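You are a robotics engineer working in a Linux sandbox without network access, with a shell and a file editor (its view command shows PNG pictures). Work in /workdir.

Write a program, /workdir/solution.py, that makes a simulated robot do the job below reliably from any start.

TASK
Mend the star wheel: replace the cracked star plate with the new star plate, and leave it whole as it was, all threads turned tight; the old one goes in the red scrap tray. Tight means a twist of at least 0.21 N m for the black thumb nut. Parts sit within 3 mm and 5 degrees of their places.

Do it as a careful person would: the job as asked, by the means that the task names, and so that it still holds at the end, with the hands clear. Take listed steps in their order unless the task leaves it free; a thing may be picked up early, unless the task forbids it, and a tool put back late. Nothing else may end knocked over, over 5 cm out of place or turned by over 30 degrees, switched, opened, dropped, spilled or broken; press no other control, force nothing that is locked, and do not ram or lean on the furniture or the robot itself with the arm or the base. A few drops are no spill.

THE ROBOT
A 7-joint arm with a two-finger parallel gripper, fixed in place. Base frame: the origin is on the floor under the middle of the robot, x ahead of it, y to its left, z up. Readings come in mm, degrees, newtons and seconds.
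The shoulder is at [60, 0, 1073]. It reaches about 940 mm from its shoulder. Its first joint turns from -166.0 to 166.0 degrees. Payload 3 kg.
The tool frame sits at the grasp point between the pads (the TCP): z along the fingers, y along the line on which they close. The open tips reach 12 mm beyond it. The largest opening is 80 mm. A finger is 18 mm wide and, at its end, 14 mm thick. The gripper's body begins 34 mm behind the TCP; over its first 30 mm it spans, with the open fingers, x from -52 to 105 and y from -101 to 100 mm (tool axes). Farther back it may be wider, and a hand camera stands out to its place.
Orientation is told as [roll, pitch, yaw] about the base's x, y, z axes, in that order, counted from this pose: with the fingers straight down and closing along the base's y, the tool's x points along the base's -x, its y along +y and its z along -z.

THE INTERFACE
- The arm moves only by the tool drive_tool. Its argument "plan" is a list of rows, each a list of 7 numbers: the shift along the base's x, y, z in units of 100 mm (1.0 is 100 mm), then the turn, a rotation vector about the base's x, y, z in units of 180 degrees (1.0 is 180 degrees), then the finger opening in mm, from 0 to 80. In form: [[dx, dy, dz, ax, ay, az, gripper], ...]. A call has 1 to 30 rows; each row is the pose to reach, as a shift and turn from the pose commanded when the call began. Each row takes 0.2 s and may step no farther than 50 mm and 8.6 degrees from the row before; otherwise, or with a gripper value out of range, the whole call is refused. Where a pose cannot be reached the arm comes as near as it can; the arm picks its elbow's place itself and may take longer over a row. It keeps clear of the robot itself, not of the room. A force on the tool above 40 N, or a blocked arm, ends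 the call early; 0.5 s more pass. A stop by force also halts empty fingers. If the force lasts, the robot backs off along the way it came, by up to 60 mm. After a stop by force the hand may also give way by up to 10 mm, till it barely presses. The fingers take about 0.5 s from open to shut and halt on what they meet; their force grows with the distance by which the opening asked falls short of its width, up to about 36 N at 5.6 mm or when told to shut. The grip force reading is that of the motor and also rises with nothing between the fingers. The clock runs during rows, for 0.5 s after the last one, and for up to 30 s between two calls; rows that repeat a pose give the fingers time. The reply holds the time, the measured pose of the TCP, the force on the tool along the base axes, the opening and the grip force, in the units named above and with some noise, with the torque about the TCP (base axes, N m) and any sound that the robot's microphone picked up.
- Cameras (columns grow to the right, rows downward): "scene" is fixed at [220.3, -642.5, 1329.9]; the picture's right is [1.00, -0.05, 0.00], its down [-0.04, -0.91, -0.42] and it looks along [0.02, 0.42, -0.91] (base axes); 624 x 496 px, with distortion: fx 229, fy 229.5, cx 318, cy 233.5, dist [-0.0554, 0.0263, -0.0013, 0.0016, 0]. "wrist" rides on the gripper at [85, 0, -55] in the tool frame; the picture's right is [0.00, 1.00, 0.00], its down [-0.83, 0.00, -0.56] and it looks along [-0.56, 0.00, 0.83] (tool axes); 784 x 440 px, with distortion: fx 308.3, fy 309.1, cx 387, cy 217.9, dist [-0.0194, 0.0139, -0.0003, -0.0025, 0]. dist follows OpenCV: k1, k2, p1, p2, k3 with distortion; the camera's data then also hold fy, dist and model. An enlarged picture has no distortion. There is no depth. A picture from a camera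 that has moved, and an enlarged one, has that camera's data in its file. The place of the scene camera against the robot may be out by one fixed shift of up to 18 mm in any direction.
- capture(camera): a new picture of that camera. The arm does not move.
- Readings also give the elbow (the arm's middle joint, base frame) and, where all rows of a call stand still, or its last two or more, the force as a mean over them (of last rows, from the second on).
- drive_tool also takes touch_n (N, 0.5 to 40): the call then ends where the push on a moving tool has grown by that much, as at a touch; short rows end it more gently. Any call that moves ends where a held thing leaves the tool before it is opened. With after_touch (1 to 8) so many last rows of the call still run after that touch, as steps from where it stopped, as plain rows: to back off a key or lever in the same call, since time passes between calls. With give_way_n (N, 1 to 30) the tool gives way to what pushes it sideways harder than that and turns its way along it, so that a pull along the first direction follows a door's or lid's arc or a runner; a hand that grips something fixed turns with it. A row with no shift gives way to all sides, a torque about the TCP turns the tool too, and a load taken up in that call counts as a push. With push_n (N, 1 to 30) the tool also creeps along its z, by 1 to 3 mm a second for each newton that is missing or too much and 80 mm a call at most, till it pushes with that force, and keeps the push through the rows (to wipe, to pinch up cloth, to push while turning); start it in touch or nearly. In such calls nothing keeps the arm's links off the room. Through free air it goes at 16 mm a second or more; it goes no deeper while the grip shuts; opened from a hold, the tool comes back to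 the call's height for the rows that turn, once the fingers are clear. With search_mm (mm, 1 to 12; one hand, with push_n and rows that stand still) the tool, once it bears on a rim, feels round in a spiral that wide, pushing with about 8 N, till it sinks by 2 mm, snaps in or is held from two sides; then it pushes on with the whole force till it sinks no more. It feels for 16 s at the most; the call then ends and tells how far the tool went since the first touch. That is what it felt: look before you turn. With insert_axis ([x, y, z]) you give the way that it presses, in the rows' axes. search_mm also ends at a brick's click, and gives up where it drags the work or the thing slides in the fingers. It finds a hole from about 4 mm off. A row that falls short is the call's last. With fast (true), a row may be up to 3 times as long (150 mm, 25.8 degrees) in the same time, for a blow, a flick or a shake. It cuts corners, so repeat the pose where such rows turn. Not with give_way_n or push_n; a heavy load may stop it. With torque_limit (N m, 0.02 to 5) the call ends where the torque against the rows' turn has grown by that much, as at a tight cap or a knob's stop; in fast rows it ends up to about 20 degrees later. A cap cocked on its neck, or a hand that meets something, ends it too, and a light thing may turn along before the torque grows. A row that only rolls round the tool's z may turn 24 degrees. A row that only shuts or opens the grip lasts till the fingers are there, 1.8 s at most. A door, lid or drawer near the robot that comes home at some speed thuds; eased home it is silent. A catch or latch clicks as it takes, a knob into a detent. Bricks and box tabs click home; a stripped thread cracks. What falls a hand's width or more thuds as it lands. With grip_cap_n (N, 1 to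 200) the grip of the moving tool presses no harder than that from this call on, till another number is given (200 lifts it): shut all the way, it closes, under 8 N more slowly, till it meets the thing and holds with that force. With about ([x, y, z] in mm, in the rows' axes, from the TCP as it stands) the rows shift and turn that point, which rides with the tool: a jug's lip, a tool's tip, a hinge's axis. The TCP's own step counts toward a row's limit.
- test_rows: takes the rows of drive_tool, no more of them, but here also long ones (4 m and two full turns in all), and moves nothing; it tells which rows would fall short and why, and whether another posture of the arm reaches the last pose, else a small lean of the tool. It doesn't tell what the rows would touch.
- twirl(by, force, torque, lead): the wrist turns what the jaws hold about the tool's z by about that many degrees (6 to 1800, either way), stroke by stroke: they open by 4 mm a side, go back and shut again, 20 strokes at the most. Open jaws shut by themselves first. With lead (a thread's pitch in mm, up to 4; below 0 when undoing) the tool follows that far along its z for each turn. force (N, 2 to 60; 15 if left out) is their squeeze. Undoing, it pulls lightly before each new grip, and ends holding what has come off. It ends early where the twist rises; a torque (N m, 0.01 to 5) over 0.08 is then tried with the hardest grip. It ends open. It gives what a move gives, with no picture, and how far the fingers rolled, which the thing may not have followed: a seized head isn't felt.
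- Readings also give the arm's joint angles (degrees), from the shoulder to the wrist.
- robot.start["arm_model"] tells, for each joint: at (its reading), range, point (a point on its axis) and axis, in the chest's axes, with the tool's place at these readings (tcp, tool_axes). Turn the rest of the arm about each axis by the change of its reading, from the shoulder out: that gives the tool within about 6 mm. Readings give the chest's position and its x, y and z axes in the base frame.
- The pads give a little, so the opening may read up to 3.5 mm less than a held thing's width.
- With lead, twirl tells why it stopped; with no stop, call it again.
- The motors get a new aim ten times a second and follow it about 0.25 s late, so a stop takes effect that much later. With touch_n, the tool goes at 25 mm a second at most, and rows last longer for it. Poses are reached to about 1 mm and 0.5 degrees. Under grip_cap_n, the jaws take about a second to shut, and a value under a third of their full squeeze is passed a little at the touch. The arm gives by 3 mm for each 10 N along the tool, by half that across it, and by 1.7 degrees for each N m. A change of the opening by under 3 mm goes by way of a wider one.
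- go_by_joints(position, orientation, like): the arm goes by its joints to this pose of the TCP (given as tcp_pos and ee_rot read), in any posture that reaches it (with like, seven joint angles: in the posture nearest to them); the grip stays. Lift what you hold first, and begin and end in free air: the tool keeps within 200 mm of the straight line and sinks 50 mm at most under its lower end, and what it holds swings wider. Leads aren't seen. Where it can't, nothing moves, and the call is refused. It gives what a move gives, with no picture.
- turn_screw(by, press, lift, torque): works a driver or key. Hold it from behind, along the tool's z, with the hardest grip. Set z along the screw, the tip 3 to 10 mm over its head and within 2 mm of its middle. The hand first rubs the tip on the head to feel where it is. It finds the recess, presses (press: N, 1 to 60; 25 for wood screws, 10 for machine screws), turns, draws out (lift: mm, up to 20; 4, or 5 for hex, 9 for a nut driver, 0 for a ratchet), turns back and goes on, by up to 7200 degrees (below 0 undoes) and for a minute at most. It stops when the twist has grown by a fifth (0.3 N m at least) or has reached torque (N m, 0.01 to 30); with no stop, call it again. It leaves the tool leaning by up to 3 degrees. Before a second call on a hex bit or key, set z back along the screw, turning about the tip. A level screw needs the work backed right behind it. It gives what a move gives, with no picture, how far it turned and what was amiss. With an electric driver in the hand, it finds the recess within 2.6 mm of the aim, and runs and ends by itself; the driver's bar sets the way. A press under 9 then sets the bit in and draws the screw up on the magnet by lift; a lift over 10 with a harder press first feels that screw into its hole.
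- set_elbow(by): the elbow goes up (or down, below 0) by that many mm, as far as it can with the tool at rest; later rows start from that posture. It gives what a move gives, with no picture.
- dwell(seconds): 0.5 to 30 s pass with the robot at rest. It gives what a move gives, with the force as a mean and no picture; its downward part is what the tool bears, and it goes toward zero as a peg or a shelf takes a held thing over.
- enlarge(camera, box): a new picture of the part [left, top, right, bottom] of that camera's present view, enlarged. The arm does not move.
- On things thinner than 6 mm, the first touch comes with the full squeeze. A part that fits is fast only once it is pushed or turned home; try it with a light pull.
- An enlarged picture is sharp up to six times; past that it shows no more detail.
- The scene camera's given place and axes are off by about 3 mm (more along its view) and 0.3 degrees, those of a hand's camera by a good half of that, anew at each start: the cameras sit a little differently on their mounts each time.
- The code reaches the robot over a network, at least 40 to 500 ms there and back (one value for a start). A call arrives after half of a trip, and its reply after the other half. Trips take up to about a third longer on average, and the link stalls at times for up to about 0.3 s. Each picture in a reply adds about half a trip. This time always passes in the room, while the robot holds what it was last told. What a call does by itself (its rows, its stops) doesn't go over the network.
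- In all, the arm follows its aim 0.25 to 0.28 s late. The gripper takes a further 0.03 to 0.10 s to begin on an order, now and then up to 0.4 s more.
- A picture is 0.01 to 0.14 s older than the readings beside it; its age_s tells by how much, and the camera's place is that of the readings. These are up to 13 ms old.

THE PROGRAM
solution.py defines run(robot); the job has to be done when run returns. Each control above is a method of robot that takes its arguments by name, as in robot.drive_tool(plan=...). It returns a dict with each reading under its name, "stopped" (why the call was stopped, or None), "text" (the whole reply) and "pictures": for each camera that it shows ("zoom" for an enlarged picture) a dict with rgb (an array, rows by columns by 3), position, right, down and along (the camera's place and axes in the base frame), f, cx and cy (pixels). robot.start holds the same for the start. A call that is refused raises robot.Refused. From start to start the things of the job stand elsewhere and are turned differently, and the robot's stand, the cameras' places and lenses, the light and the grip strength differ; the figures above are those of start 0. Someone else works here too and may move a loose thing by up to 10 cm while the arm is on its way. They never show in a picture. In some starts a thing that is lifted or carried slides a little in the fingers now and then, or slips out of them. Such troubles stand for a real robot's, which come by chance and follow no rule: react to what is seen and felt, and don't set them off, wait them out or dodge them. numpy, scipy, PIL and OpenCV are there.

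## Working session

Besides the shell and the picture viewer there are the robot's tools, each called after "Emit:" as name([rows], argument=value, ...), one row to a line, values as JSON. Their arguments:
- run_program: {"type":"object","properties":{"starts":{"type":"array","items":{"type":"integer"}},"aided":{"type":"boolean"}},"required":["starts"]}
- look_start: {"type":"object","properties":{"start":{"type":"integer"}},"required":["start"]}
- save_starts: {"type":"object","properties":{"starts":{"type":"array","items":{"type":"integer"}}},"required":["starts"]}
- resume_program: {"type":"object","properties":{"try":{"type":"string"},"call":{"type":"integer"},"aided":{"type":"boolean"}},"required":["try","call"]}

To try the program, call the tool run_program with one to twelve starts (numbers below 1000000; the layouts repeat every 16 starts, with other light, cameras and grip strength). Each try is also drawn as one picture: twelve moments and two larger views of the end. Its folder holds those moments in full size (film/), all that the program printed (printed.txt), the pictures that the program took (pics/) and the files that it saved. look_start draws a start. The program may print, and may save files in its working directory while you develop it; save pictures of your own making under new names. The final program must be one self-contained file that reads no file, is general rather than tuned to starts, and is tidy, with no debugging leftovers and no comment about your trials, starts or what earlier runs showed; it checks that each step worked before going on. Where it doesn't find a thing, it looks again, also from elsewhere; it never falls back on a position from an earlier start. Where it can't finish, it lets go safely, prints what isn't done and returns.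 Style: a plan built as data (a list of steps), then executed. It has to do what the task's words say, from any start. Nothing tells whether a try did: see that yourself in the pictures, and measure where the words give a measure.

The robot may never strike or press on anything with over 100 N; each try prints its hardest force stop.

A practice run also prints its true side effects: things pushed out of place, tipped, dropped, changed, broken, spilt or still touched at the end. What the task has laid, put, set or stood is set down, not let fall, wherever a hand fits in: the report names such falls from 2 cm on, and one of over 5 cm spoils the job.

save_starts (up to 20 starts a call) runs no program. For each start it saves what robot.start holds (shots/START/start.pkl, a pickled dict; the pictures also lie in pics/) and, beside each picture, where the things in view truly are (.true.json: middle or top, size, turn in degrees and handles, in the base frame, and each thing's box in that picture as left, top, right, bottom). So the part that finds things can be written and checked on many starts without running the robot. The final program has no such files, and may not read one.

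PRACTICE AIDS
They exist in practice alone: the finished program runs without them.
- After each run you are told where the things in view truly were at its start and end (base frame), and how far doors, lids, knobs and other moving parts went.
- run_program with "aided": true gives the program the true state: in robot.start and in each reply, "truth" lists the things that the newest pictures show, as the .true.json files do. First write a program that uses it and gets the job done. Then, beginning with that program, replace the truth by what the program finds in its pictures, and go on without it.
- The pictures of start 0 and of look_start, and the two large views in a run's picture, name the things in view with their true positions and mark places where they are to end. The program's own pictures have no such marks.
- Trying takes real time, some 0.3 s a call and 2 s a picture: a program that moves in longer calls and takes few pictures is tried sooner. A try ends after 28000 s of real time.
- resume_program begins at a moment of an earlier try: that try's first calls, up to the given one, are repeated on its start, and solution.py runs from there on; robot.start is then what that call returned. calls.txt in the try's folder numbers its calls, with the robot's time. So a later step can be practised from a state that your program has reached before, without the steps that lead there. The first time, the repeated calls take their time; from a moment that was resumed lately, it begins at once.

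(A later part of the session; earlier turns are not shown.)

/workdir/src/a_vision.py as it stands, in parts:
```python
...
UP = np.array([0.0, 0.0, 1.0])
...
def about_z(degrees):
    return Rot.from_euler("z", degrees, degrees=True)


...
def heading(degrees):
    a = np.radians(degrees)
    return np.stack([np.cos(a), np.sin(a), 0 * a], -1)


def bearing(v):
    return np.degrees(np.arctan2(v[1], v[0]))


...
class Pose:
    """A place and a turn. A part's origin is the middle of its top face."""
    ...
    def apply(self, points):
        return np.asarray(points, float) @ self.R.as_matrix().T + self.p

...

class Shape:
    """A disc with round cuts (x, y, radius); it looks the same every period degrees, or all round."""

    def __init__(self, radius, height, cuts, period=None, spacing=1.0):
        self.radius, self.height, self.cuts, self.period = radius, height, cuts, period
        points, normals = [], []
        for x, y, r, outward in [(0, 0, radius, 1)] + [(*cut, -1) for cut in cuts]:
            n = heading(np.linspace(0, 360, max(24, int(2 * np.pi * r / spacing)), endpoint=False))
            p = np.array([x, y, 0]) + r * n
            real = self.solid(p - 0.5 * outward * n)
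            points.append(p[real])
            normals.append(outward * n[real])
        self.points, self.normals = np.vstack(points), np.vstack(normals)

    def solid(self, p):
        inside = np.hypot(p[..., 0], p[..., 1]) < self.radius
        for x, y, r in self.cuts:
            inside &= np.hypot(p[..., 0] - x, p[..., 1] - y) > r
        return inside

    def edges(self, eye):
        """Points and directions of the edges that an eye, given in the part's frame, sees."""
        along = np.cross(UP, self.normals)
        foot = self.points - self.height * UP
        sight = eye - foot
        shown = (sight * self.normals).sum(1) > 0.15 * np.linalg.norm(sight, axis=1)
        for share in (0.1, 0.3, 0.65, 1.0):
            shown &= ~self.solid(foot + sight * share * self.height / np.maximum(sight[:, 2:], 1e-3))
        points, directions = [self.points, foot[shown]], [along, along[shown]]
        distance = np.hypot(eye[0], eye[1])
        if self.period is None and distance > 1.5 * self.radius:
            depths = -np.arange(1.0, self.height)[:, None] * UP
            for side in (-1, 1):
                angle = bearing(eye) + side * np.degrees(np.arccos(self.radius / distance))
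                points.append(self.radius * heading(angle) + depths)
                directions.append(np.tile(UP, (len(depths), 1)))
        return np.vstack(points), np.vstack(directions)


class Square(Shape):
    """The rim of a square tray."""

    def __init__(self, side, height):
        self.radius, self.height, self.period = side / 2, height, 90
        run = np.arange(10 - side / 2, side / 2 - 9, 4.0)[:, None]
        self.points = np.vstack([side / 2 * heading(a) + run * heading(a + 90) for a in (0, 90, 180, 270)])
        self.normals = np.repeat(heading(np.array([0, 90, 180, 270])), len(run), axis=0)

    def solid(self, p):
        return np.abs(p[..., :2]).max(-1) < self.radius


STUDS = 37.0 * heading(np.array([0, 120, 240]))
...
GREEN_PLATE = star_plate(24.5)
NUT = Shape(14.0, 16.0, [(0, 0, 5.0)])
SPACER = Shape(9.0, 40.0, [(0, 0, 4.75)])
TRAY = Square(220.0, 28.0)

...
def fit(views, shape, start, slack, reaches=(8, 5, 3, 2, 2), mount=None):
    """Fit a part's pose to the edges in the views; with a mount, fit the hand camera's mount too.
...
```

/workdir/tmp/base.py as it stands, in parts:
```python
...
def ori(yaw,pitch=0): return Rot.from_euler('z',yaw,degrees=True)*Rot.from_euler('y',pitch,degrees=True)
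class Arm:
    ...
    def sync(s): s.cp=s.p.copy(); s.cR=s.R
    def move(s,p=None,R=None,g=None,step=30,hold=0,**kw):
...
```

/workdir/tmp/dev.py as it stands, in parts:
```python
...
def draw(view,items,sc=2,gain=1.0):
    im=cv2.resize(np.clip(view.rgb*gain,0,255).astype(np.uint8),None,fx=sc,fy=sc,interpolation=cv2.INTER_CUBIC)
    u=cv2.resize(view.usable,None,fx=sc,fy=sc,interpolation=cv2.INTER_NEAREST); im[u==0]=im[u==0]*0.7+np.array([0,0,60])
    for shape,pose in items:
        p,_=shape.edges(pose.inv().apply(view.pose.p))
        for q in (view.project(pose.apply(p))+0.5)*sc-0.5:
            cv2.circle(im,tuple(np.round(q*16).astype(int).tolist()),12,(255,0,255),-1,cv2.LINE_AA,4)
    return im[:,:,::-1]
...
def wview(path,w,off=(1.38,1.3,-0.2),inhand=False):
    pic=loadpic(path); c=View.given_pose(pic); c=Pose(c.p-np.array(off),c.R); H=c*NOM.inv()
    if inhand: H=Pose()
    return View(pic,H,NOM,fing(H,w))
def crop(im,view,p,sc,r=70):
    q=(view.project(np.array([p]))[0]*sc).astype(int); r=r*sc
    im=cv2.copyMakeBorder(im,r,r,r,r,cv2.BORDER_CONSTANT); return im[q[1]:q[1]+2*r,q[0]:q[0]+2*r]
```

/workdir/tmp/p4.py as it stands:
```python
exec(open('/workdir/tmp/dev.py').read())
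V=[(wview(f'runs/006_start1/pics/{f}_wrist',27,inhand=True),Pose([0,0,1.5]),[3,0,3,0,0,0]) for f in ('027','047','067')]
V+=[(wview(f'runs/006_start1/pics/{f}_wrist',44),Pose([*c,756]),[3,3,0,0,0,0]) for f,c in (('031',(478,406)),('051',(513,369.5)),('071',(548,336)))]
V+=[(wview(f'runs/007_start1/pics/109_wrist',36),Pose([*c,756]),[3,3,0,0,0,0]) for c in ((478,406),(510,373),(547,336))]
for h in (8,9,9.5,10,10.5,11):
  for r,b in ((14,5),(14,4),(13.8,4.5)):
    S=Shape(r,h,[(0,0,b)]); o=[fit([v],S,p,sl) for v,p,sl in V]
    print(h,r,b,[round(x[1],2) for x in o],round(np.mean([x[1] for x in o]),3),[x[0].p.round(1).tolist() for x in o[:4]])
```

Emit:
run_program(starts=[1], aided=true)

```text
start 1: the program ran to its end; ended at 113 s after 90 calls; force stops 0; side effects: none; picture: runs/012_start1/film.png
truly, at the start (base frame, mm): new star plate middle [382.0, 764.0, 763.0], turned -33.0 degrees; spacer middle [572.0, 527.0, 806.0], turned -45.0 degrees; white star plate middle [562.0, 562.0, 831.0], turned -45.0 degrees; black thumb nut middle [588.0, 588.0, 844.0], turned -45.0 degrees; black thumb nut middle [526.0, 572.0, 844.0], turned -45.0 degrees; black thumb nut middle [572.0, 527.0, 844.0], turned -45.0 degrees; cracked star plate middle [562.0, 562.0, 781.0], turned -45.0 degrees; red scrap tray top [749.0, 368.0, 744.0], turned -45.0 degrees
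truly, at the end (base frame, mm): new star plate middle [382.0, 764.0, 763.0], turned -33.0 degrees; spacer middle [588.0, 588.0, 806.0], turned -45.0 degrees; white star plate middle [562.0, 562.0, 831.0], turned -45.0 degrees; black thumb nut middle [588.0, 588.0, 844.0], turned -45.0 degrees; black thumb nut middle [526.0, 572.0, 844.0], turned -45.0 degrees; black thumb nut middle [572.0, 527.0, 844.0], turned -45.0 degrees; cracked star plate middle [562.0, 562.0, 781.0], turned -45.0 degrees; red scrap tray top [749.0, 368.0, 744.0], turned -45.0 degrees; scrap tray middle [749.0, 368.0, 754.0], turned -45.0 degrees
 45.1] 46.6
8t [-0.3, 0.3, -0.6] [0.2, 0.2, 45.1] 48.2
8t [-0.7, 0.0, -0.1] [0.2, 0.2, 45.1] 49.7
8t [0.5, 0.3, 0.9] [0.2, 0.2, 45.1] 51.3
8t [0.6, 0.8, 1.2] [0.2, 0.2, 45.1] 52.8
8t [0.5, 0.5, -0.2] [0.2, 0.2, 45.1] 54.4
8t [-0.5, 0.2, 0.5] [0.2, 0.2, 45.1] 55.9
8t [0.3, 0.7, 0.0] [0.2, 0.2, 45.1] 57.5
8g [0.1, -2.3, 1.0] [0.2, 0.2, 45.1] 60.4
8g [0.1, -2.5, 0.7] [0.2, 0.2, 45.1] 61.9
8g [0.2, -2.3, 1.3] [0.2, 0.2, 45.1] 63.4
8g [0.1, -2.4, 1.4] [0.2, 0.2, 45.1] 65.0
8g [-0.1, -2.2, 1.3] [0.2, 0.2, 45.1] 66.5
8g [0.1, -2.1, 1.2] [0.2, 0.2, 45.1] 68.0
8g [0.1, -1.9, 1.7] [0.2, 0.2, 45.1] 69.6
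8g [-0.2, -2.0, 0.6] [0.2, 0.2, 45.1] 71.1
8gt [0.3, -2.3, -0.6] [0.2, 0.2, 45.1] 73.9
8gt [0.4, -2.4, -0.4] [0.2, 0.2, 45.1] 75.5
8gt [0.5, -2.3, -1.2] [0.2, 0.2, 45.1] 77.1
8gt [0.4, -2.2, -1.2] [0.2, 0.2, 45.1] 78.7
8gt [0.5, -2.2, -0.5] [0.2, 0.2, 45.1] 80.2
8gt [0.4, -2.2, -0.7] [0.2, 0.2, 45.1] 81.7
8gt [0.2, -2.2, -0.6] [0.2, 0.2, 45.1] 83.3
8gt [0.5, -2.0, -0.6] [0.2, 0.2, 45.1] 84.8
push [-0.1  0.6 -3.5] [0.2, 0.2, 45.1] 87.3 None
push [ 0.  -0.2 -3.1] [0.2, 0.2, 45.1] 88.5 None
push [ 0.1  0.  -3.8] [0.2, 0.2, 45.1] 89.6 None
push [-0.3  0.2 -3.1] [0.2, 0.2, 45.1] 90.8 None
push [ 0.3 -0.1 -3.3] [0.2, 0.2, 45.1] 91.9 None
push [ 0.1  0.2 -3.3] [0.2, 0.2, 45.1] 93.0 None
push+give [ 0.   0.2 -2.3] t: 95.2
tcp_pos: [479.7, 480.0, 998.4]
ee_rot: [0.2, 0.2, 45.1]
wrist_force: [0.7, -0.1, -0.9]
mean force: [0.44, -0.22, 0.36]
wrist_torque: [-0.02, -0.03, 0.0]
gripper_width: 80.2
finger_force: 0.1
joint angles: [30.4, 20.5, 20.4, 103.2, -8.1, 57.8, 8.8]
elbow: [205.8, 116.1, 1340.4]
joints allow a turn about the tool's z of: [110.0, -240.0]
chest position: [0.1, -0.1, 1073.0]
chest axes: [[1.0, 0.0, 0.0], [0.0, 1.0, 0.0], [0.0, 0.0, 1.0]]
side [-1.0, 0.2, -0.6] [0.2, 0.2, 45.1] 97.2
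side [-0.4, 0.2, -0.5] [0.2, 0.2, 45.1] 98.1
side [-0.1, -0.9, -0.7] [0.2, 0.2, 45.1] 99.0
side [-0.2, 0.1, -0.5] [0.2, 0.2, 45.1] 100.0
side [0.6, -0.5, -0.5] [0.2, 0.2, 45.1] 101.0
side [0.5, 0.6, -0.4] [0.2, 0.2, 45.1] 101.9
side [0.0, 0.5, -0.5] [0.2, 0.2, 45.1] 102.8
side [0.2, -0.2, -0.4] [0.2, 0.2, 45.1] 103.8
side [-0.4, -0.1, -0.4] [0.2, 0.2, 45.1] 104.8
side [0.2, -0.1, -0.4] [0.2, 0.2, 45.1] 105.7
still [0.2, -0.1, -0.4] [0.2, 0.2, 45.1] 106.9
still [0.2, -0.1, -0.4] [0.2, 0.2, 45.1] 108.0
still [0.2, -0.1, -0.4] [0.2, 0.2, 45.1] 109.2
still [0.2, -0.1, -0.4] [0.2, 0.2, 45.1] 110.4
still [0.2, -0.1, -0.4] [0.2, 0.2, 45.1] 111.5
still [0.2, -0.1, -0.4] [0.2, 0.2, 45.1] 112.7
```

```bash
cd /workdir; cat $(ls -d runs/* | tail -1)/printed.txt | cut -c1-250
```

```text
1 [-0.2, 0.0, -0.6] [0.2, 0.2, 45.1] 5.9
1 [0.0, 0.0, -0.7] [0.2, 0.2, 45.1] 6.8
1 [0.0, 0.1, -0.5] [0.2, 0.2, 45.1] 7.7
1 [-0.2, -0.1, -0.6] [0.2, 0.2, 45.1] 8.7
1 [-0.2, -0.1, 0.4] [0.2, 0.2, 45.1] 9.7
1 [0.1, 0.0, 0.3] [0.2, 0.2, 45.1] 10.7
1 [0.2, 0.0, 0.3] [0.2, 0.2, 45.1] 11.6
1 [0.1, 0.1, 0.2] [0.2, 0.2, 45.1] 12.6
2 [0.7, 0.3, -0.8] [0.2, 0.2, 45.1] 14.5
2 [-0.1, 1.2, -0.6] [0.2, 0.2, 45.1] 15.6
2 [-0.2, 1.2, -0.9] [0.2, 0.2, 45.1] 16.5
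2 [-1.0, 0.6, -1.0] [0.2, 0.2, 45.1] 17.5
2 [-0.5, 0.8, -1.0] [0.2, 0.2, 45.1] 18.4
2 [0.6, 0.9, -1.7] [0.2, 0.2, 45.1] 19.5
2 [-1.3, 1.5, -0.6] [0.2, 0.2, 45.1] 20.4
2 [-0.4, 0.6, -0.9] [0.2, 0.2, 45.1] 21.4
4 [0.0, -0.5, -1.3] [0.2, 0.2, 45.1] 23.2
4 [-0.8, 0.5, -1.9] [0.2, 0.2, 45.1] 24.2
4 [-0.5, 0.4, -1.4] [0.2, 0.2, 45.1] 25.2
4 [-0.3, 0.4, -1.8] [0.2, 0.2, 45.1] 26.1
4 [-0.6, 0.6, -0.7] [0.2, 0.2, 45.1] 27.1
4 [-0.6, 0.4, -0.1] [0.2, 0.2, 45.1] 28.0
4 [0.0, -0.1, 0.1] [0.2, 0.2, 45.1] 28.9
4 [-0.6, 0.7, -0.2] [0.2, 0.2, 45.1] 29.9
8 [0.5, 0.3, 0.1] [0.2, 0.2, 45.1] 32.6
8 [0.6, 0.1, 0.4] [0.2, 0.2, 45.1] 34.2
8 [-0.1, 0.0, 0.5] [0.2, 0.2, 45.1] 35.8
8 [0.0, -0.2, 1.2] [0.2, 0.2, 45.1] 37.4
8 [0.0, -0.2, 0.5] [0.2, 0.2, 45.1] 38.9
8 [-0.1, 0.1, -1.0] [0.2, 0.2, 45.1] 40.6
8 [0.1, 0.5, 0.1] [0.2, 0.2, 45.1] 42.1
8 [-0.4, 1.1, -0.4] [0.2, 0.2, 45.1] 43.7
8t [0.8, 1.0, 0.0] [0.2, 0.2, 45.1] 46.6
8t [-0.3, 0.3, -0.6] [0.2, 0.2, 45.1] 48.2
8t [-0.7, 0.0, -0.1] [0.2, 0.2, 45.1] 49.7
8t [0.5, 0.3, 0.9] [0.2, 0.2, 45.1] 51.3
8t [0.6, 0.8, 1.2] [0.2, 0.2, 45.1] 52.8
8t [0.5, 0.5, -0.2] [0.2, 0.2, 45.1] 54.4
8t [-0.5, 0.2, 0.5] [0.2, 0.2, 45.1] 55.9
8t [0.3, 0.7, 0.0] [0.2, 0.2, 45.1] 57.5
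8g [0.1, -2.3, 1.0] [0.2, 0.2, 45.1] 60.4
8g [0.1, -2.5, 0.7] [0.2, 0.2, 45.1] 61.9
8g [0.2, -2.3, 1.3] [0.2, 0.2, 45.1] 63.4
8g [0.1, -2.4, 1.4] [0.2, 0.2, 45.1] 65.0
8g [-0.1, -2.2, 1.3] [0.2, 0.2, 45.1] 66.5
8g [0.1, -2.1, 1.2] [0.2, 0.2, 45.1] 68.0
8g [0.1, -1.9, 1.7] [0.2, 0.2, 45.1] 69.6
8g [-0.2, -2.0, 0.6] [0.2, 0.2, 45.1] 71.1
8gt [0.3, -2.3, -0.6] [0.2, 0.2, 45.1] 73.9
8gt [0.4, -2.4, -0.4] [0.2, 0.2, 45.1] 75.5
8gt [0.5, -2.3, -1.2] [0.2, 0.2, 45.1] 77.1
8gt [0.4, -2.2, -1.2] [0.2, 0.2, 45.1] 78.7
8gt [0.5, -2.2, -0.5] [0.2, 0.2, 45.1] 80.2
8gt [0.4, -2.2, -0.7] [0.2, 0.2, 45.1] 81.7
8gt [0.2, -2.2, -0.6] [0.2, 0.2, 45.1] 83.3
8gt [0.5, -2.0, -0.6] [0.2, 0.2, 45.1] 84.8
push [-0.1  0.6 -3.5] [0.2, 0.2, 45.1] 87.3 None
push [ 0.  -0.2 -3.1] [0.2, 0.2, 45.1] 88.5 None
push [ 0.1  0.  -3.8] [0.2, 0.2, 45.1] 89.6 None
push [-0.3  0.2 -3.1] [0.2, 0.2, 45.1] 90.8 None
push [ 0.3 -0.1 -3.3] [0.2, 0.2, 45.1] 91.9 None
push [ 0.1  0.2 -3.3] [0.2, 0.2, 45.1] 93.0 None
push+give [ 0.   0.2 -2.3] t: 95.2
tcp_pos: [479.7, 480.0, 998.4]
ee_rot: [0.2, 0.2, 45.1]
wrist_force: [0.7, -0.1, -0.9]
mean force: [0.44, -0.22, 0.36]
wrist_torque: [-0.02, -0.03, 0.0]
gripper_width: 80.2
finger_force: 0.1
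joint angles: [30.4, 20.5, 20.4, 103.2, -8.1, 57.8, 8.8]
elbow: [205.8, 116.1, 1340.4]
joints allow a turn about the tool's z of: [110.0, -240.0]
chest position: [0.1, -0.1, 1073.0]
chest axes: [[1.0, 0.0, 0.0], [0.0, 1.0, 0.0], [0.0, 0.0, 1.0]]
side [-1.0, 0.2, -0.6] [0.2, 0.2, 45.1] 97.2
side [-0.4, 0.2, -0.5] [0.2, 0.2, 45.1] 98.1
side [-0.1, -0.9, -0.7] [0.2, 0.2, 45.1] 99.0
side [-0.2, 0.1, -0.5] [0.2, 0.2, 45.1] 100.0
side [0.6, -0.5, -0.5] [0.2, 0.2, 45.1] 101.0
side [0.5, 0.6, -0.4] [0.2, 0.2, 45.1] 101.9
side [0.0, 0.5, -0.5] [0.2, 0.2, 45.1] 102.8
side [0.2, -0.2, -0.4] [0.2, 0.2, 45.1] 103.8
side [-0.4, -0.1, -0.4] [0.2, 0.2, 45.1] 104.8
side [0.2, -0.1, -0.4] [0.2, 0.2, 45.1] 105.7
still [0.2, -0.1, -0.4] [0.2, 0.2, 45.1] 106.9
still [0.2, -0.1, -0.4] [0.2, 0.2, 45.1] 108.0
still [0.2, -0.1, -0.4] [0.2, 0.2, 45.1] 109.2
still [0.2, -0.1, -0.4] [0.2, 0.2, 45.1] 110.4
still [0.2, -0.1, -0.4] [0.2, 0.2, 45.1] 111.5
still [0.2, -0.1, -0.4] [0.2, 0.2, 45.1] 112.7
```

```bash
cd /workdir; cat src/a_vision.py tmp/base.py > solution.py; cat >> solution.py <<'E'
def run(robot):
    a=Arm(robot); T=np.array([480,480,1000.])
    a.move(T,ori(45))
    def e(t): return str((a.p-t).round(1).tolist())+str(a.last['ee_rot'])
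    for i in range(8):
        a.move(T+[20,-10,30],ori(55)); a.move(T,ori(45)); s='plain '+e(T)
        a.sync()
        if i<4: a.move(T,ori(45),give_way_n=3); 
        else: a.move(T-[0,0,3],ori(45),give_way_n=3,step=1.0)
        s+=' fix '+e(T); a.sync()
        a.move(a.cp-[0,0,10],step=1.5,give_way_n=1,touch_n=3); s+=' down '+e(T-[0,0,10]); a.sync()
        a.move(a.cp-[0,0,50],step=4,give_way_n=1,touch_n=3); s+=' down '+e(T-[0,0,60]); a.sync()
        a.move(g=70); s+=' grip '+e(T-[0,0,60]); a.move(g=80)
        print(s, a.last['t'])
    for i in range(8):
        a.move(T+[20,-10,30],ori(55)); a.move(T,ori(45)); s='plain '+e(T)
        for k in range(3):
            a.move(a.cp+(T-a.p)*[1,1,0]); s+=' fix '+e(T)
        a.move(a.cp-[0,0,8],step=0.8); s+=' slow '+e(T-[0,0,8])
        print(s)
E
```

```text
(no output)
```

Emit:
run_program(starts=[1], aided=true)

```text
start 1: the program ran to its end; ended at 162 s after 105 calls; force stops 0; side effects: none; picture: runs/013_start1/film.png
truly, at the start (base frame, mm): new star plate middle [382.0, 764.0, 763.0], turned -33.0 degrees; spacer middle [572.0, 527.0, 806.0], turned -45.0 degrees; white star plate middle [562.0, 562.0, 831.0], turned -45.0 degrees; black thumb nut middle [588.0, 588.0, 844.0], turned -45.0 degrees; black thumb nut middle [526.0, 572.0, 844.0], turned -45.0 degrees; black thumb nut middle [572.0, 527.0, 844.0], turned -45.0 degrees; cracked star plate middle [562.0, 562.0, 781.0], turned -45.0 degrees; red scrap tray top [749.0, 368.0, 744.0], turned -45.0 degrees
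truly, at the end (base frame, mm): new star plate middle [382.0, 764.0, 763.0], turned -33.0 degrees; spacer middle [588.0, 588.0, 806.0], turned -45.0 degrees; spacer middle [526.0, 572.0, 806.0], turned -45.0 degrees; spacer middle [572.0, 527.0, 806.0], turned -45.0 degrees; white star plate middle [562.0, 562.0, 831.0], turned -45.0 degrees; black thumb nut middle [588.0, 588.0, 844.0], turned -45.0 degrees; black thumb nut middle [526.0, 572.0, 844.0], turned -45.0 degrees; black thumb nut middle [572.0, 527.0, 844.0], turned -45.0 degrees; cracked star plate middle [562.0, 562.0, 781.0], turned -45.0 degrees; red scrap tray top [749.0, 368.0, 744.0], turned -45.0 degrees; scrap tray middle [749.0, 368.0, 754.0], turned -45.0 degrees
[0.1, 0.0, 45.0] down [-0.7, -0.1, -0.6][0.1, 0.0, 45.0] grip [-0.6, -0.2, -0.3][0.1, 0.0, 45.0] 48.9
plain [-0.2, -1.3, 2.1][0.0, 0.0, 44.9] fix [-0.6, 0.2, -2.6][0.0, 0.0, 45.0] down [-0.5, 0.2, -2.9][0.0, 0.1, 45.0] down [-0.4, 0.8, -2.8][0.0, 0.0, 45.0] grip [-0.4, 0.7, -2.7][0.0, 0.0, 45.0] 61.4
plain [-0.6, 0.1, 1.2][0.2, 0.1, 45.2] fix [-0.1, -0.3, -3.2][-0.2, -0.2, 45.0] down [-0.3, -0.6, -2.7][-0.1, -0.1, 45.0] down [-0.3, 0.4, -3.1][-0.1, -0.2, 45.0] grip [-0.1, 0.0, -2.9][-0.2, -0.2, 45.0] 73.4
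plain [0.1, -0.9, 1.5][0.0, -0.1, 45.0] fix [-0.5, 0.3, -3.3][0.0, -0.1, 45.1] down [-0.7, 0.2, -3.6][0.0, -0.1, 45.1] down [-0.6, 0.9, -3.0][0.0, -0.1, 45.1] grip [-0.5, 0.9, -2.9][0.0, -0.1, 45.1] 85.7
plain [2.3, -0.1, 1.0][-0.1, 0.2, 44.8] fix [-0.3, -0.6, -3.6][-0.1, 0.3, 44.8] down [-0.4, -0.5, -3.3][-0.1, 0.3, 44.8] down [-0.1, -0.2, -2.7][-0.1, 0.3, 45.3] grip [-0.1, -0.3, -2.8][-0.1, 0.2, 45.3] 97.8
plain [0.2, -1.5, -1.7][-0.2, -0.3, 44.8] fix [0.3, 1.0, -0.8][-0.2, -0.2, 44.9] fix [-1.7, -0.1, -1.2][-0.2, -0.2, 44.9] fix [0.8, 0.1, -1.0][-0.2, -0.2, 44.9] slow [1.1, 0.3, 0.3][-0.2, -0.2, 44.9]
plain [-0.9, -1.1, -1.0][0.0, -0.4, 44.9] fix [-0.2, 0.7, -0.8][0.1, -0.4, 45.1] fix [0.3, -0.1, -0.7][0.1, -0.4, 45.1] fix [0.3, -0.1, -0.7][0.1, -0.4, 45.1] slow [0.2, -0.5, -1.3][0.1, -0.4, 45.1]
plain [-0.2, -2.2, 0.6][0.1, -0.2, 44.5] fix [-0.1, 1.1, 1.2][0.1, -0.2, 44.6] fix [0.3, 0.1, 0.9][0.2, -0.2, 44.6] fix [0.3, 0.1, 1.0][0.1, -0.2, 44.6] slow [-1.3, 1.4, -0.2][0.1, -0.2, 44.6]
plain [-1.6, -0.1, 1.5][0.1, -0.2, 44.8] fix [0.3, -0.5, 0.1][0.2, -0.2, 45.0] fix [1.0, 0.1, 0.0][0.2, -0.2, 45.0] fix [-0.5, 0.4, -0.3][0.2, -0.2, 45.0] slow [0.3, -0.7, 0.1][0.2, -0.2, 45.0]
plain [-1.9, -1.0, -0.5][0.2, -0.1, 44.8] fix [0.8, 0.7, -0.5][0.2, -0.1, 44.8] fix [0.8, 0.6, -0.7][0.2, -0.1, 44.8] fix [-0.6, -0.6, -0.9][0.2, -0.1, 44.8] slow [-0.5, -1.5, -1.1][0.2, -0.1, 44.8]
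plain [-0.6, -0.6, -1.4][0.1, -0.2, 44.6] fix [0.3, 0.0, -1.3][0.2, -0.1, 44.7] fix [-1.4, -0.1, -1.4][0.2, -0.2, 44.8] fix [0.3, -0.3, -1.5][0.2, -0.1, 44.7] slow [1.0, 0.3, -1.3][0.2, -0.1, 44.7]
plain [-1.5, 0.7, 0.0][0.1, -0.3, 44.7] fix [-0.5, -1.0, 0.0][0.2, -0.2, 44.8] fix [0.5, -0.1, -0.8][0.2, -0.3, 44.8] fix [0.6, 1.2, -1.0][0.2, -0.2, 44.9] slow [1.6, -0.1, -0.5][0.2, -0.2, 44.8]
plain [0.0, 0.6, -0.1][0.1, -0.4, 44.6] fix [-0.1, 0.5, -1.2][0.1, -0.3, 44.8] fix [0.6, -0.3, -1.0][0.2, -0.4, 44.8] fix [0.5, -0.2, -1.0][0.1, -0.4, 44.8] slow [-1.2, -1.2, -2.1][0.1, -0.4, 44.8]
```

```bash
cd /workdir; cat $(ls -d runs/* | tail -1)/printed.txt | cut -c1-300
```

```text
plain [-0.7, -2.5, -0.7][-0.1, -0.1, 44.7] fix [-0.1, -0.2, 0.0][0.0, 0.0, 45.4] down [-0.1, -0.4, 0.3][0.0, 0.0, 45.4] down [0.2, -0.2, -0.8][0.0, 0.0, 45.4] grip [0.0, -0.2, 0.5][0.0, 0.0, 45.4] 14.6
plain [0.0, -1.8, 0.3][0.1, 0.1, 44.5] fix [-0.5, 0.7, 0.4][0.1, 0.1, 45.2] down [-0.4, 0.3, -0.8][0.1, 0.2, 45.2] down [-0.5, 0.7, -0.1][0.1, 0.2, 45.2] grip [-0.6, 0.8, 0.1][0.1, 0.1, 45.2] 25.8
plain [1.0, 0.5, -0.9][0.0, -0.4, 44.8] fix [0.0, 0.4, 0.2][-0.3, 0.2, 45.6] down [-0.1, 0.4, -0.5][-0.3, 0.3, 45.5] down [-0.1, -0.3, 0.0][-0.3, 0.3, 45.5] grip [-0.1, -0.3, 0.1][-0.3, 0.3, 45.5] 37.2
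plain [0.5, -0.9, -0.2][0.1, -0.1, 44.8] fix [-0.7, -0.3, -0.1][0.1, -0.1, 44.9] down [-0.7, -0.5, 0.5][0.1, 0.0, 45.0] down [-0.7, -0.1, -0.6][0.1, 0.0, 45.0] grip [-0.6, -0.2, -0.3][0.1, 0.0, 45.0] 48.9
plain [-0.2, -1.3, 2.1][0.0, 0.0, 44.9] fix [-0.6, 0.2, -2.6][0.0, 0.0, 45.0] down [-0.5, 0.2, -2.9][0.0, 0.1, 45.0] down [-0.4, 0.8, -2.8][0.0, 0.0, 45.0] grip [-0.4, 0.7, -2.7][0.0, 0.0, 45.0] 61.4
plain [-0.6, 0.1, 1.2][0.2, 0.1, 45.2] fix [-0.1, -0.3, -3.2][-0.2, -0.2, 45.0] down [-0.3, -0.6, -2.7][-0.1, -0.1, 45.0] down [-0.3, 0.4, -3.1][-0.1, -0.2, 45.0] grip [-0.1, 0.0, -2.9][-0.2, -0.2, 45.0] 73.4
plain [0.1, -0.9, 1.5][0.0, -0.1, 45.0] fix [-0.5, 0.3, -3.3][0.0, -0.1, 45.1] down [-0.7, 0.2, -3.6][0.0, -0.1, 45.1] down [-0.6, 0.9, -3.0][0.0, -0.1, 45.1] grip [-0.5, 0.9, -2.9][0.0, -0.1, 45.1] 85.7
plain [2.3, -0.1, 1.0][-0.1, 0.2, 44.8] fix [-0.3, -0.6, -3.6][-0.1, 0.3, 44.8] down [-0.4, -0.5, -3.3][-0.1, 0.3, 44.8] down [-0.1, -0.2, -2.7][-0.1, 0.3, 45.3] grip [-0.1, -0.3, -2.8][-0.1, 0.2, 45.3] 97.8
plain [0.2, -1.5, -1.7][-0.2, -0.3, 44.8] fix [0.3, 1.0, -0.8][-0.2, -0.2, 44.9] fix [-1.7, -0.1, -1.2][-0.2, -0.2, 44.9] fix [0.8, 0.1, -1.0][-0.2, -0.2, 44.9] slow [1.1, 0.3, 0.3][-0.2, -0.2, 44.9]
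plain [-0.9, -1.1, -1.0][0.0, -0.4, 44.9] fix [-0.2, 0.7, -0.8][0.1, -0.4, 45.1] fix [0.3, -0.1, -0.7][0.1, -0.4, 45.1] fix [0.3, -0.1, -0.7][0.1, -0.4, 45.1] slow [0.2, -0.5, -1.3][0.1, -0.4, 45.1]
plain [-0.2, -2.2, 0.6][0.1, -0.2, 44.5] fix [-0.1, 1.1, 1.2][0.1, -0.2, 44.6] fix [0.3, 0.1, 0.9][0.2, -0.2, 44.6] fix [0.3, 0.1, 1.0][0.1, -0.2, 44.6] slow [-1.3, 1.4, -0.2][0.1, -0.2, 44.6]
plain [-1.6, -0.1, 1.5][0.1, -0.2, 44.8] fix [0.3, -0.5, 0.1][0.2, -0.2, 45.0] fix [1.0, 0.1, 0.0][0.2, -0.2, 45.0] fix [-0.5, 0.4, -0.3][0.2, -0.2, 45.0] slow [0.3, -0.7, 0.1][0.2, -0.2, 45.0]
plain [-1.9, -1.0, -0.5][0.2, -0.1, 44.8] fix [0.8, 0.7, -0.5][0.2, -0.1, 44.8] fix [0.8, 0.6, -0.7][0.2, -0.1, 44.8] fix [-0.6, -0.6, -0.9][0.2, -0.1, 44.8] slow [-0.5, -1.5, -1.1][0.2, -0.1, 44.8]
plain [-0.6, -0.6, -1.4][0.1, -0.2, 44.6] fix [0.3, 0.0, -1.3][0.2, -0.1, 44.7] fix [-1.4, -0.1, -1.4][0.2, -0.2, 44.8] fix [0.3, -0.3, -1.5][0.2, -0.1, 44.7] slow [1.0, 0.3, -1.3][0.2, -0.1, 44.7]
plain [-1.5, 0.7, 0.0][0.1, -0.3, 44.7] fix [-0.5, -1.0, 0.0][0.2, -0.2, 44.8] fix [0.5, -0.1, -0.8][0.2, -0.3, 44.8] fix [0.6, 1.2, -1.0][0.2, -0.2, 44.9] slow [1.6, -0.1, -0.5][0.2, -0.2, 44.8]
plain [0.0, 0.6, -0.1][0.1, -0.4, 44.6] fix [-0.1, 0.5, -1.2][0.1, -0.3, 44.8] fix [0.6, -0.3, -1.0][0.2, -0.4, 44.8] fix [0.5, -0.2, -1.0][0.1, -0.4, 44.8] slow [-1.2, -1.2, -2.1][0.1, -0.4, 44.8]
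```

```bash
cd /workdir; python3 - <<'E'
s=open('src/a_vision.py').read()
old=s[s.index('class Shape:'):s.index('class Square')]
new='''class Shape:
    """A disc with round cuts (x, y, radius); it looks the same every period degrees, or all round."""

    def __init__(self, radius, height, cuts, period=None, spacing=1.0, bevel=0.0):
        self.radius, self.height, self.cuts, self.period, self.bevel = radius, height, cuts, period, bevel
        points, normals = [], []
        for x, y, r, outward in [(0, 0, radius, 1)] + [(*cut, -1) for cut in cuts]:
            n = heading(np.linspace(0, 360, max(24, int(2 * np.pi * r / spacing)), endpoint=False))
            p = np.array([x, y, 0]) + r * n
            real = self.solid(p - 0.5 * outward * n)
            points.append(p[real])
            normals.append(outward * n[real])
        self.points, self.normals = np.vstack(points), np.vstack(normals)

    def solid(self, p):
        inside = np.hypot(p[..., 0], p[..., 1]) < self.radius
        for x, y, r in self.cuts:
            inside &= np.hypot(p[..., 0] - x, p[..., 1] - y) > r
        return inside

    @property
    def face(self):
        """Points on the top face."""
        return self.points - min(0.2 * self.radius, 5.0) * self.normals

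    def edges(self, eye):
        """Points and directions of the edges that an eye, given in the part's frame, sees."""
        along = np.cross(UP, self.normals)
        outer = (self.points * self.normals).sum(1, keepdims=True) > 0
        foot = self.points - (self.height - self.bevel) * UP
        sight = eye - foot
        shown = (sight * self.normals).sum(1) > 0.15 * np.linalg.norm(sight, axis=1)
        for share in (0.05, 0.15, 0.3, 0.65, 1.0):
            passed = foot + sight * share * self.height / np.maximum(sight[:, 2:], 1e-3)
            shown &= ~self.solid(passed) & (outer[:, 0] | (np.hypot(passed[:, 0], passed[:, 1]) < self.radius))
        points = [self.points - self.bevel * outer * self.normals, foot[shown]]
        directions = [along, along[shown]]
        distance = np.hypot(eye[0], eye[1])
        if self.period is None and distance > 1.5 * self.radius:
            depths = -np.arange(1.0, self.height)[:, None] * UP
            for side in (-1, 1):
                angle = bearing(eye) + side * np.degrees(np.arccos(self.radius / distance))
                points.append(self.radius * heading(angle) + depths)
                directions.append(np.tile(UP, (len(depths), 1)))
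        return np.vstack(points), np.vstack(directions)


'''
new=new.replace("shown &= ~self.solid(passed) & (outer[:, 0] | (np.hypot(passed[:, 0], passed[:, 1]) < self.radius))","shown &= ~self.solid(passed)").replace("            passed = foot + sight * share * self.height / np.maximum(sight[:, 2:], 1e-3)\n            shown &= ~self.solid(passed)","            shown &= ~self.solid(foot + sight * share * self.height / np.maximum(sight[:, 2:], 1e-3))")
s=s.replace(old,new)
s=s.replace("self.radius, self.height, self.period = side / 2, height, 90","self.radius, self.height, self.period, self.bevel = side / 2, height, 90, 0.0")
s=s.replace("NUT = Shape(14.0, 16.0, [(0, 0, 5.0)])","NUT_HEAD = Shape(13.8, 10.0, [(0, 0, 4.5)])").replace("SPACER = Shape(9.0, 40.0, [(0, 0, 4.75)])","TUBE = Shape(9.0, 40.0, [(0, 0, 4.75)], bevel=0.6)").replace("TRAY = Square","TRAY_RIM = Square")
open('src/a_vision.py','w').write(s)
E
cat > tmp/p5.py <<'E'
exec(open('/workdir/tmp/dev.py').read())
import time
V=[(wview(f'runs/007_start1/pics/{f}_wrist',17.6,inhand=True),Pose(p),[3,0,3,0,8,0]) for f,p in (('102',[0.3,0,7.2]),('115',[1.1,0,8]),('128',[1.5,0,8.2]))]
V+=[(wview(f'runs/007_start1/pics/{f}_wrist',36),Pose([*c,780]),[3,3,0,0,0,0]) for f,c in (('109',(424.9,381.4)),('121',(472.7,335.8)),('134',(518,290.5)))]
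W=Pose([562.15,562.15,826],about_z(45))
V+=[(wview(f'runs/007_start1/pics/096_wrist',44),Pose(W.apply(s)),[3,3,0,0,0,0]) for s in STUDS]
for r,b,bev in ((9,4.75,0),(9,4.75,0.3),(9,4.75,0.6),(9,4.5,0.3),(9,5,0.3),(9,5,0.6),(8.8,4.75,0.3),(8.8,4.75,0)):
    S=Shape(r,40,[(0,0,b)],bevel=bev); t=time.time(); o=[fit([v],S,p,sl,(4,3,2,2)) for v,p,sl in V]
    print(r,b,bev,[round(x[1],2) for x in o],round(np.mean([x[1] for x in o]),3),[(x[0].p[::2].round(1).tolist(),round(x[0].R.as_rotvec(degrees=True)[1],1).item()) for x in o[:3]],round(time.time()-t,1))
S=Shape(9,40,[(0,0,4.75)],bevel=0.3);T=[]
for v,p,sl in V[:3]+V[6:]:
    p=fit([v],S,p,sl,(4,3,2,2))[0]; T.append(crop(draw(v,[(S,p)],4,1.6),v,p.p-[0,0,14],4,75))
cv2.imwrite('tmp/a.png',np.vstack([np.hstack(T[i:i+3]) for i in range(0,6,3)]))
E
python3 tmp/p5.py
```

```text
9 4.75 0 [0.45, 0.5, 0.46, 0.75, 0.81, 0.84, 0.78, 0.68, 0.71] 0.663 [([1.2, 7.1], -0.6), ([0.4, 9.2], -0.7), ([2.1, 8.4], -1.2)] 0.1
9 4.75 0.3 [0.45, 0.5, 0.48, 0.75, 0.79, 0.91, 0.79, 0.73, 0.85] 0.693 [([0.0, 7.7], -1.3), ([-0.6, 9.8], -1.3), ([0.9, 9.1], -1.8)] 0.1
9 4.75 0.6 [0.43, 0.45, 0.48, 0.83, 0.81, 0.88, 0.82, 0.69, 0.77] 0.683 [([-1.2, 8.4], -2.0), ([-1.3, 10.0], -1.6), ([-0.3, 9.7], -2.4)] 0.1
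9 4.5 0.3 [0.46, 0.53, 0.52, 0.76, 0.78, 0.87, 0.72, 0.69, 0.78] 0.679 [([-0.0, 7.7], -1.3), ([-0.7, 9.8], -1.3), ([1.0, 9.1], -1.7)] 0.1
9 5 0.3 [0.47, 0.49, 0.5, 0.83, 0.86, 0.89, 0.81, 0.75, 0.88] 0.72 [([0.1, 7.7], -1.3), ([-0.6, 9.7], -1.2), ([1.0, 9.0], -1.7)] 0.1
9 5 0.6 [0.48, 0.4, 0.5, 0.83, 0.83, 0.88, 0.83, 0.72, 0.82] 0.699 [([-1.0, 8.2], -1.9), ([-0.2, 9.3], -0.9), ([-0.0, 9.5], -2.3)] 0.1
8.8 4.75 0.3 [0.45, 0.46, 0.5, 0.81, 0.77, 0.86, 0.76, 0.73, 0.71] 0.671 [([-0.7, 8.1], -1.7), ([-1.4, 10.2], -1.7), ([0.2, 9.4], -2.2)] 0.1
8.8 4.75 0 [0.46, 0.51, 0.5, 0.79, 0.77, 0.86, 0.74, 0.71, 0.7] 0.67 [([0.6, 7.4], -1.1), ([-0.3, 9.7], -1.1), ([1.4, 8.8], -1.5)] 0.1
```

View /workdir/tmp/a.png

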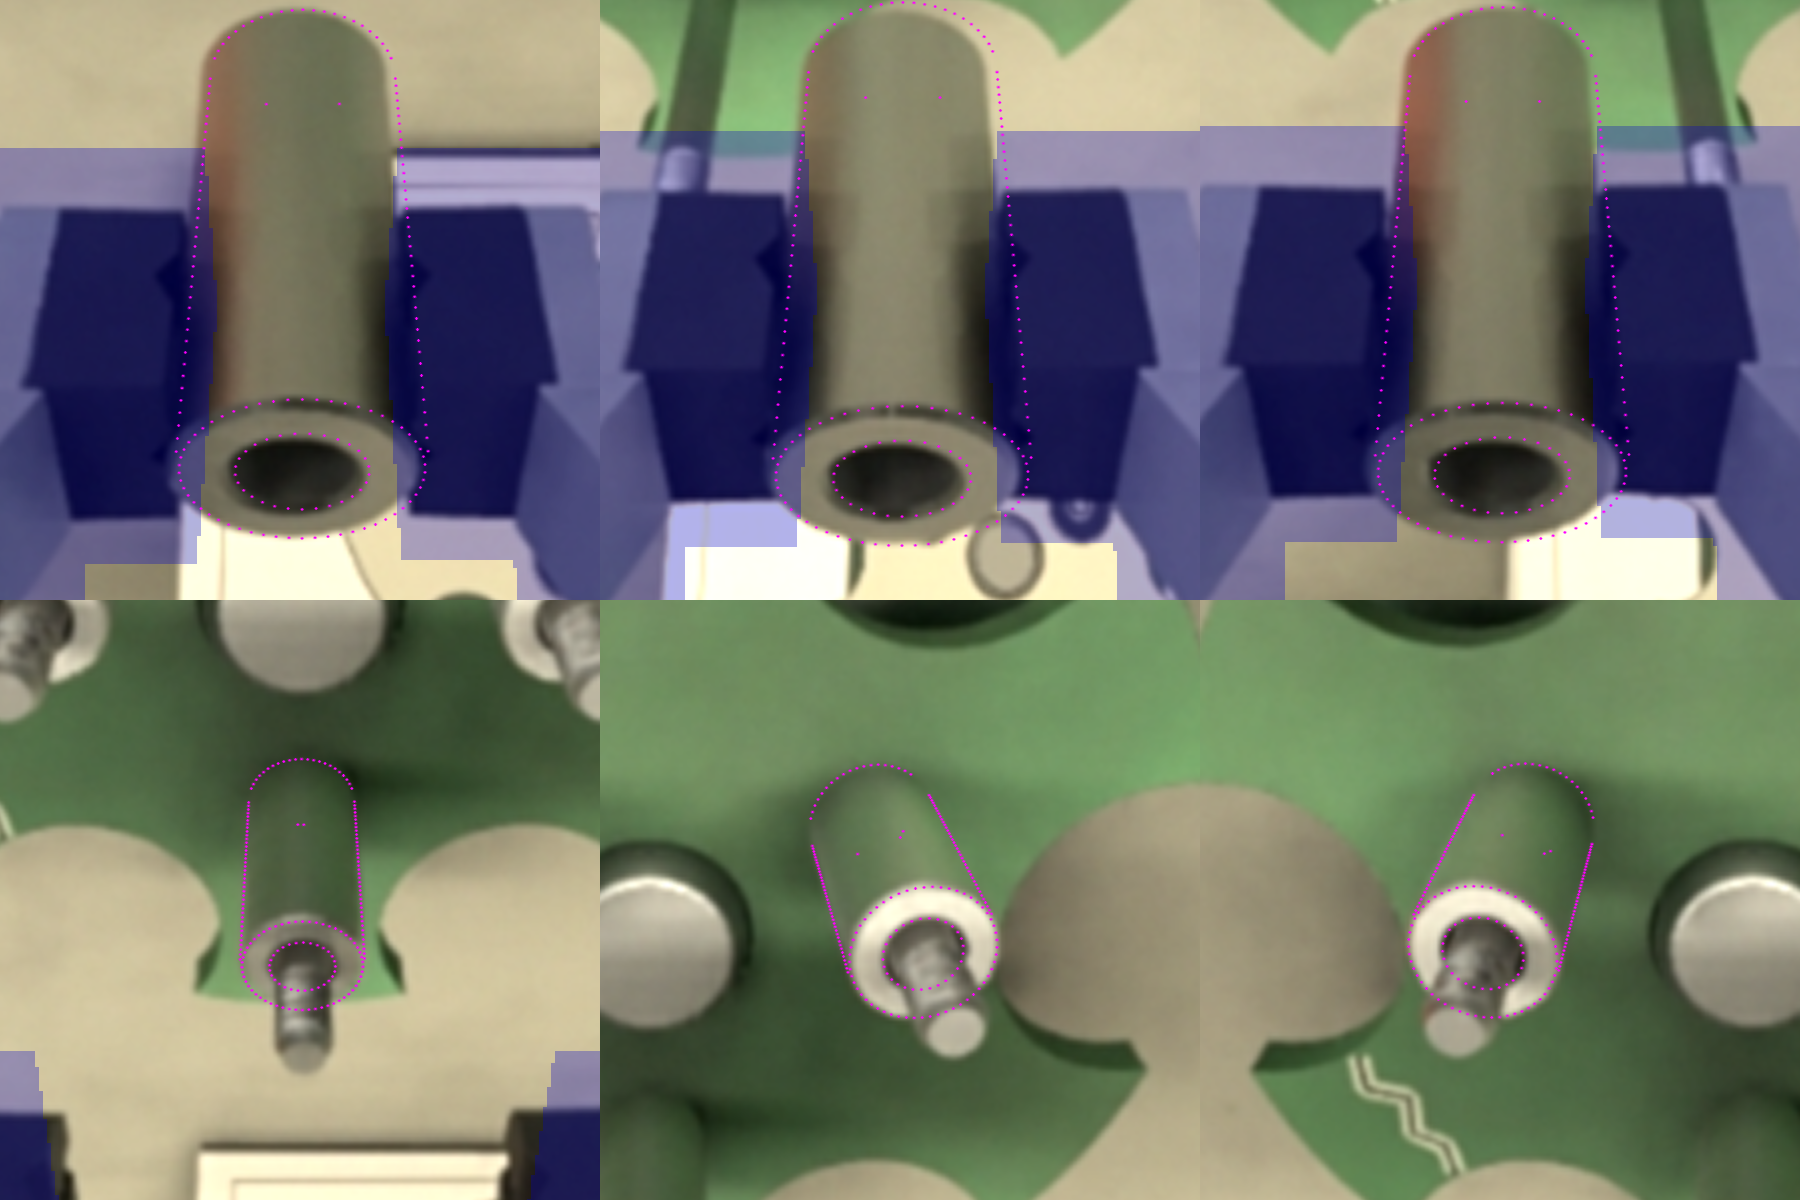

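```bash
cd /workdir; sed -i 's/\[3,0,3,0,8,0\]/[3,0.7,3,0.5,8,0]/; s/x\[0\].p\[::2\]/x[0].p/' tmp/p5.py; python3 tmp/p5.py; sed -i 's/\[3,0,3,0,0,0\]/[3,0.7,3,0,0,0]/; s/for h in .*/for h in (9.7,10):/; s/for r,b in .*/for r,b in ((14,4.5),(13.8,4.5),(13.6,4.5),(13.8,4.2)):/' tmp/p4.py; python3 tmp/p4.py
```

```text
9 4.75 0 [0.83, 0.82, 0.83, 0.75, 0.81, 0.84, 0.78, 0.68, 0.71] 0.782 [([1.3, -0.6, 6.9], -0.7), ([2.3, -0.5, 8.0], -1.0), ([2.4, -0.6, 8.1], -1.1)] 0.1
9 4.75 0.3 [0.78, 0.76, 0.81, 0.75, 0.79, 0.91, 0.79, 0.73, 0.85] 0.796 [([0.1, -0.6, 7.6], -1.3), ([1.1, -0.5, 8.7], -1.7), ([1.2, -0.5, 8.8], -1.8)] 0.1
9 4.75 0.6 [0.88, 0.78, 0.79, 0.83, 0.81, 0.88, 0.82, 0.69, 0.77] 0.805 [([0.6, -0.6, 7.7], 0.2), ([-0.2, -0.4, 9.4], -2.5), ([-0.0, -0.5, 9.4], -2.5)] 0.1
9 4.5 0.3 [0.9, 0.95, 0.89, 0.76, 0.78, 0.87, 0.72, 0.69, 0.78] 0.816 [([0.1, -0.7, 7.6], -1.4), ([1.2, -0.7, 8.6], -1.7), ([1.2, -0.6, 8.8], -1.8)] 0.1
9 5 0.3 [0.7, 0.76, 0.79, 0.83, 0.86, 0.89, 0.81, 0.75, 0.88] 0.809 [([0.0, -0.6, 7.6], -1.4), ([1.0, -0.4, 8.8], -1.8), ([1.2, -0.5, 8.8], -1.8)] 0.1
9 5 0.6 [0.96, 0.65, 0.82, 0.83, 0.83, 0.88, 0.83, 0.72, 0.82] 0.815 [([0.6, -0.7, 7.7], 0.2), ([2.4, -0.5, 7.6], -0.8), ([-0.1, -0.6, 9.5], -2.6)] 0.1
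8.8 4.75 0.3 [0.77, 0.77, 0.78, 0.81, 0.77, 0.86, 0.76, 0.73, 0.71] 0.773 [([-1.0, -0.5, 8.2], -1.8), ([-0.1, -0.4, 9.4], -2.3), ([0.1, -0.4, 9.4], -2.3)] 0.1
8.8 4.75 0 [0.81, 0.81, 0.8, 0.79, 0.77, 0.86, 0.74, 0.71, 0.7] 0.775 [([0.2, -0.5, 7.5], -1.1), ([1.3, -0.5, 8.6], -1.5), ([1.4, -0.5, 8.7], -1.6)] 0.1
9.7 14 4.5 [0.65, 0.71, 0.68, 0.75, 0.58, 0.65, 0.78, 0.73, 0.76] 0.698 [[2.0, -0.7, -1.2], [1.4, -0.7, 0.3], [1.6, -0.7, 2.2], [478.7, 406.4, 756.0]]
9.7 13.8 4.5 [0.69, 0.71, 0.72, 0.84, 0.77, 0.79, 0.77, 0.75, 0.83] 0.762 [[1.1, -0.7, -0.6], [0.6, -0.7, 0.9], [0.7, -0.7, 2.7], [478.6, 406.3, 756.0]]
9.7 13.6 4.5 [0.71, 0.71, 0.72, 0.85, 0.79, 0.85, 0.93, 0.89, 0.87] 0.814 [[0.3, -0.7, -0.0], [-0.3, -0.7, 1.5], [-0.1, -0.7, 3.3], [478.7, 406.3, 756.0]]
9.7 13.8 4.2 [0.74, 0.74, 0.69, 0.84, 0.77, 0.82, 0.74, 0.74, 0.8] 0.763 [[1.1, -0.8, -0.7], [0.5, -0.7, 0.9], [0.6, -0.8, 2.7], [478.5, 406.3, 756.0]]
10 14 4.5 [0.7, 0.72, 0.73, 0.62, 0.56, 0.65, 0.73, 0.85, 0.77] 0.703 [[2.7, -0.7, -1.6], [2.1, -0.7, -0.1], [2.3, -0.8, 1.8], [478.6, 406.3, 756.0]]
10 13.8 4.5 [0.7, 0.72, 0.75, 0.82, 0.78, 0.79, 0.91, 0.87, 0.84] 0.796 [[1.8, -0.7, -1.0], [1.3, -0.7, 0.5], [1.4, -0.8, 2.4], [478.6, 406.3, 756.0]]
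10 13.6 4.5 [0.72, 0.7, 0.7, 0.86, 0.81, 0.84, 0.94, 0.9, 0.9] 0.818 [[0.9, -0.7, -0.4], [0.4, -0.7, 1.1], [0.5, -0.7, 2.9], [478.7, 406.4, 756.0]]
10 13.8 4.2 [0.76, 0.73, 0.73, 0.79, 0.72, 0.81, 0.82, 0.84, 0.82] 0.78 [[1.8, -0.8, -1.0], [1.2, -0.7, 0.5], [1.3, -0.8, 2.4], [478.5, 406.3, 756.0]]
```

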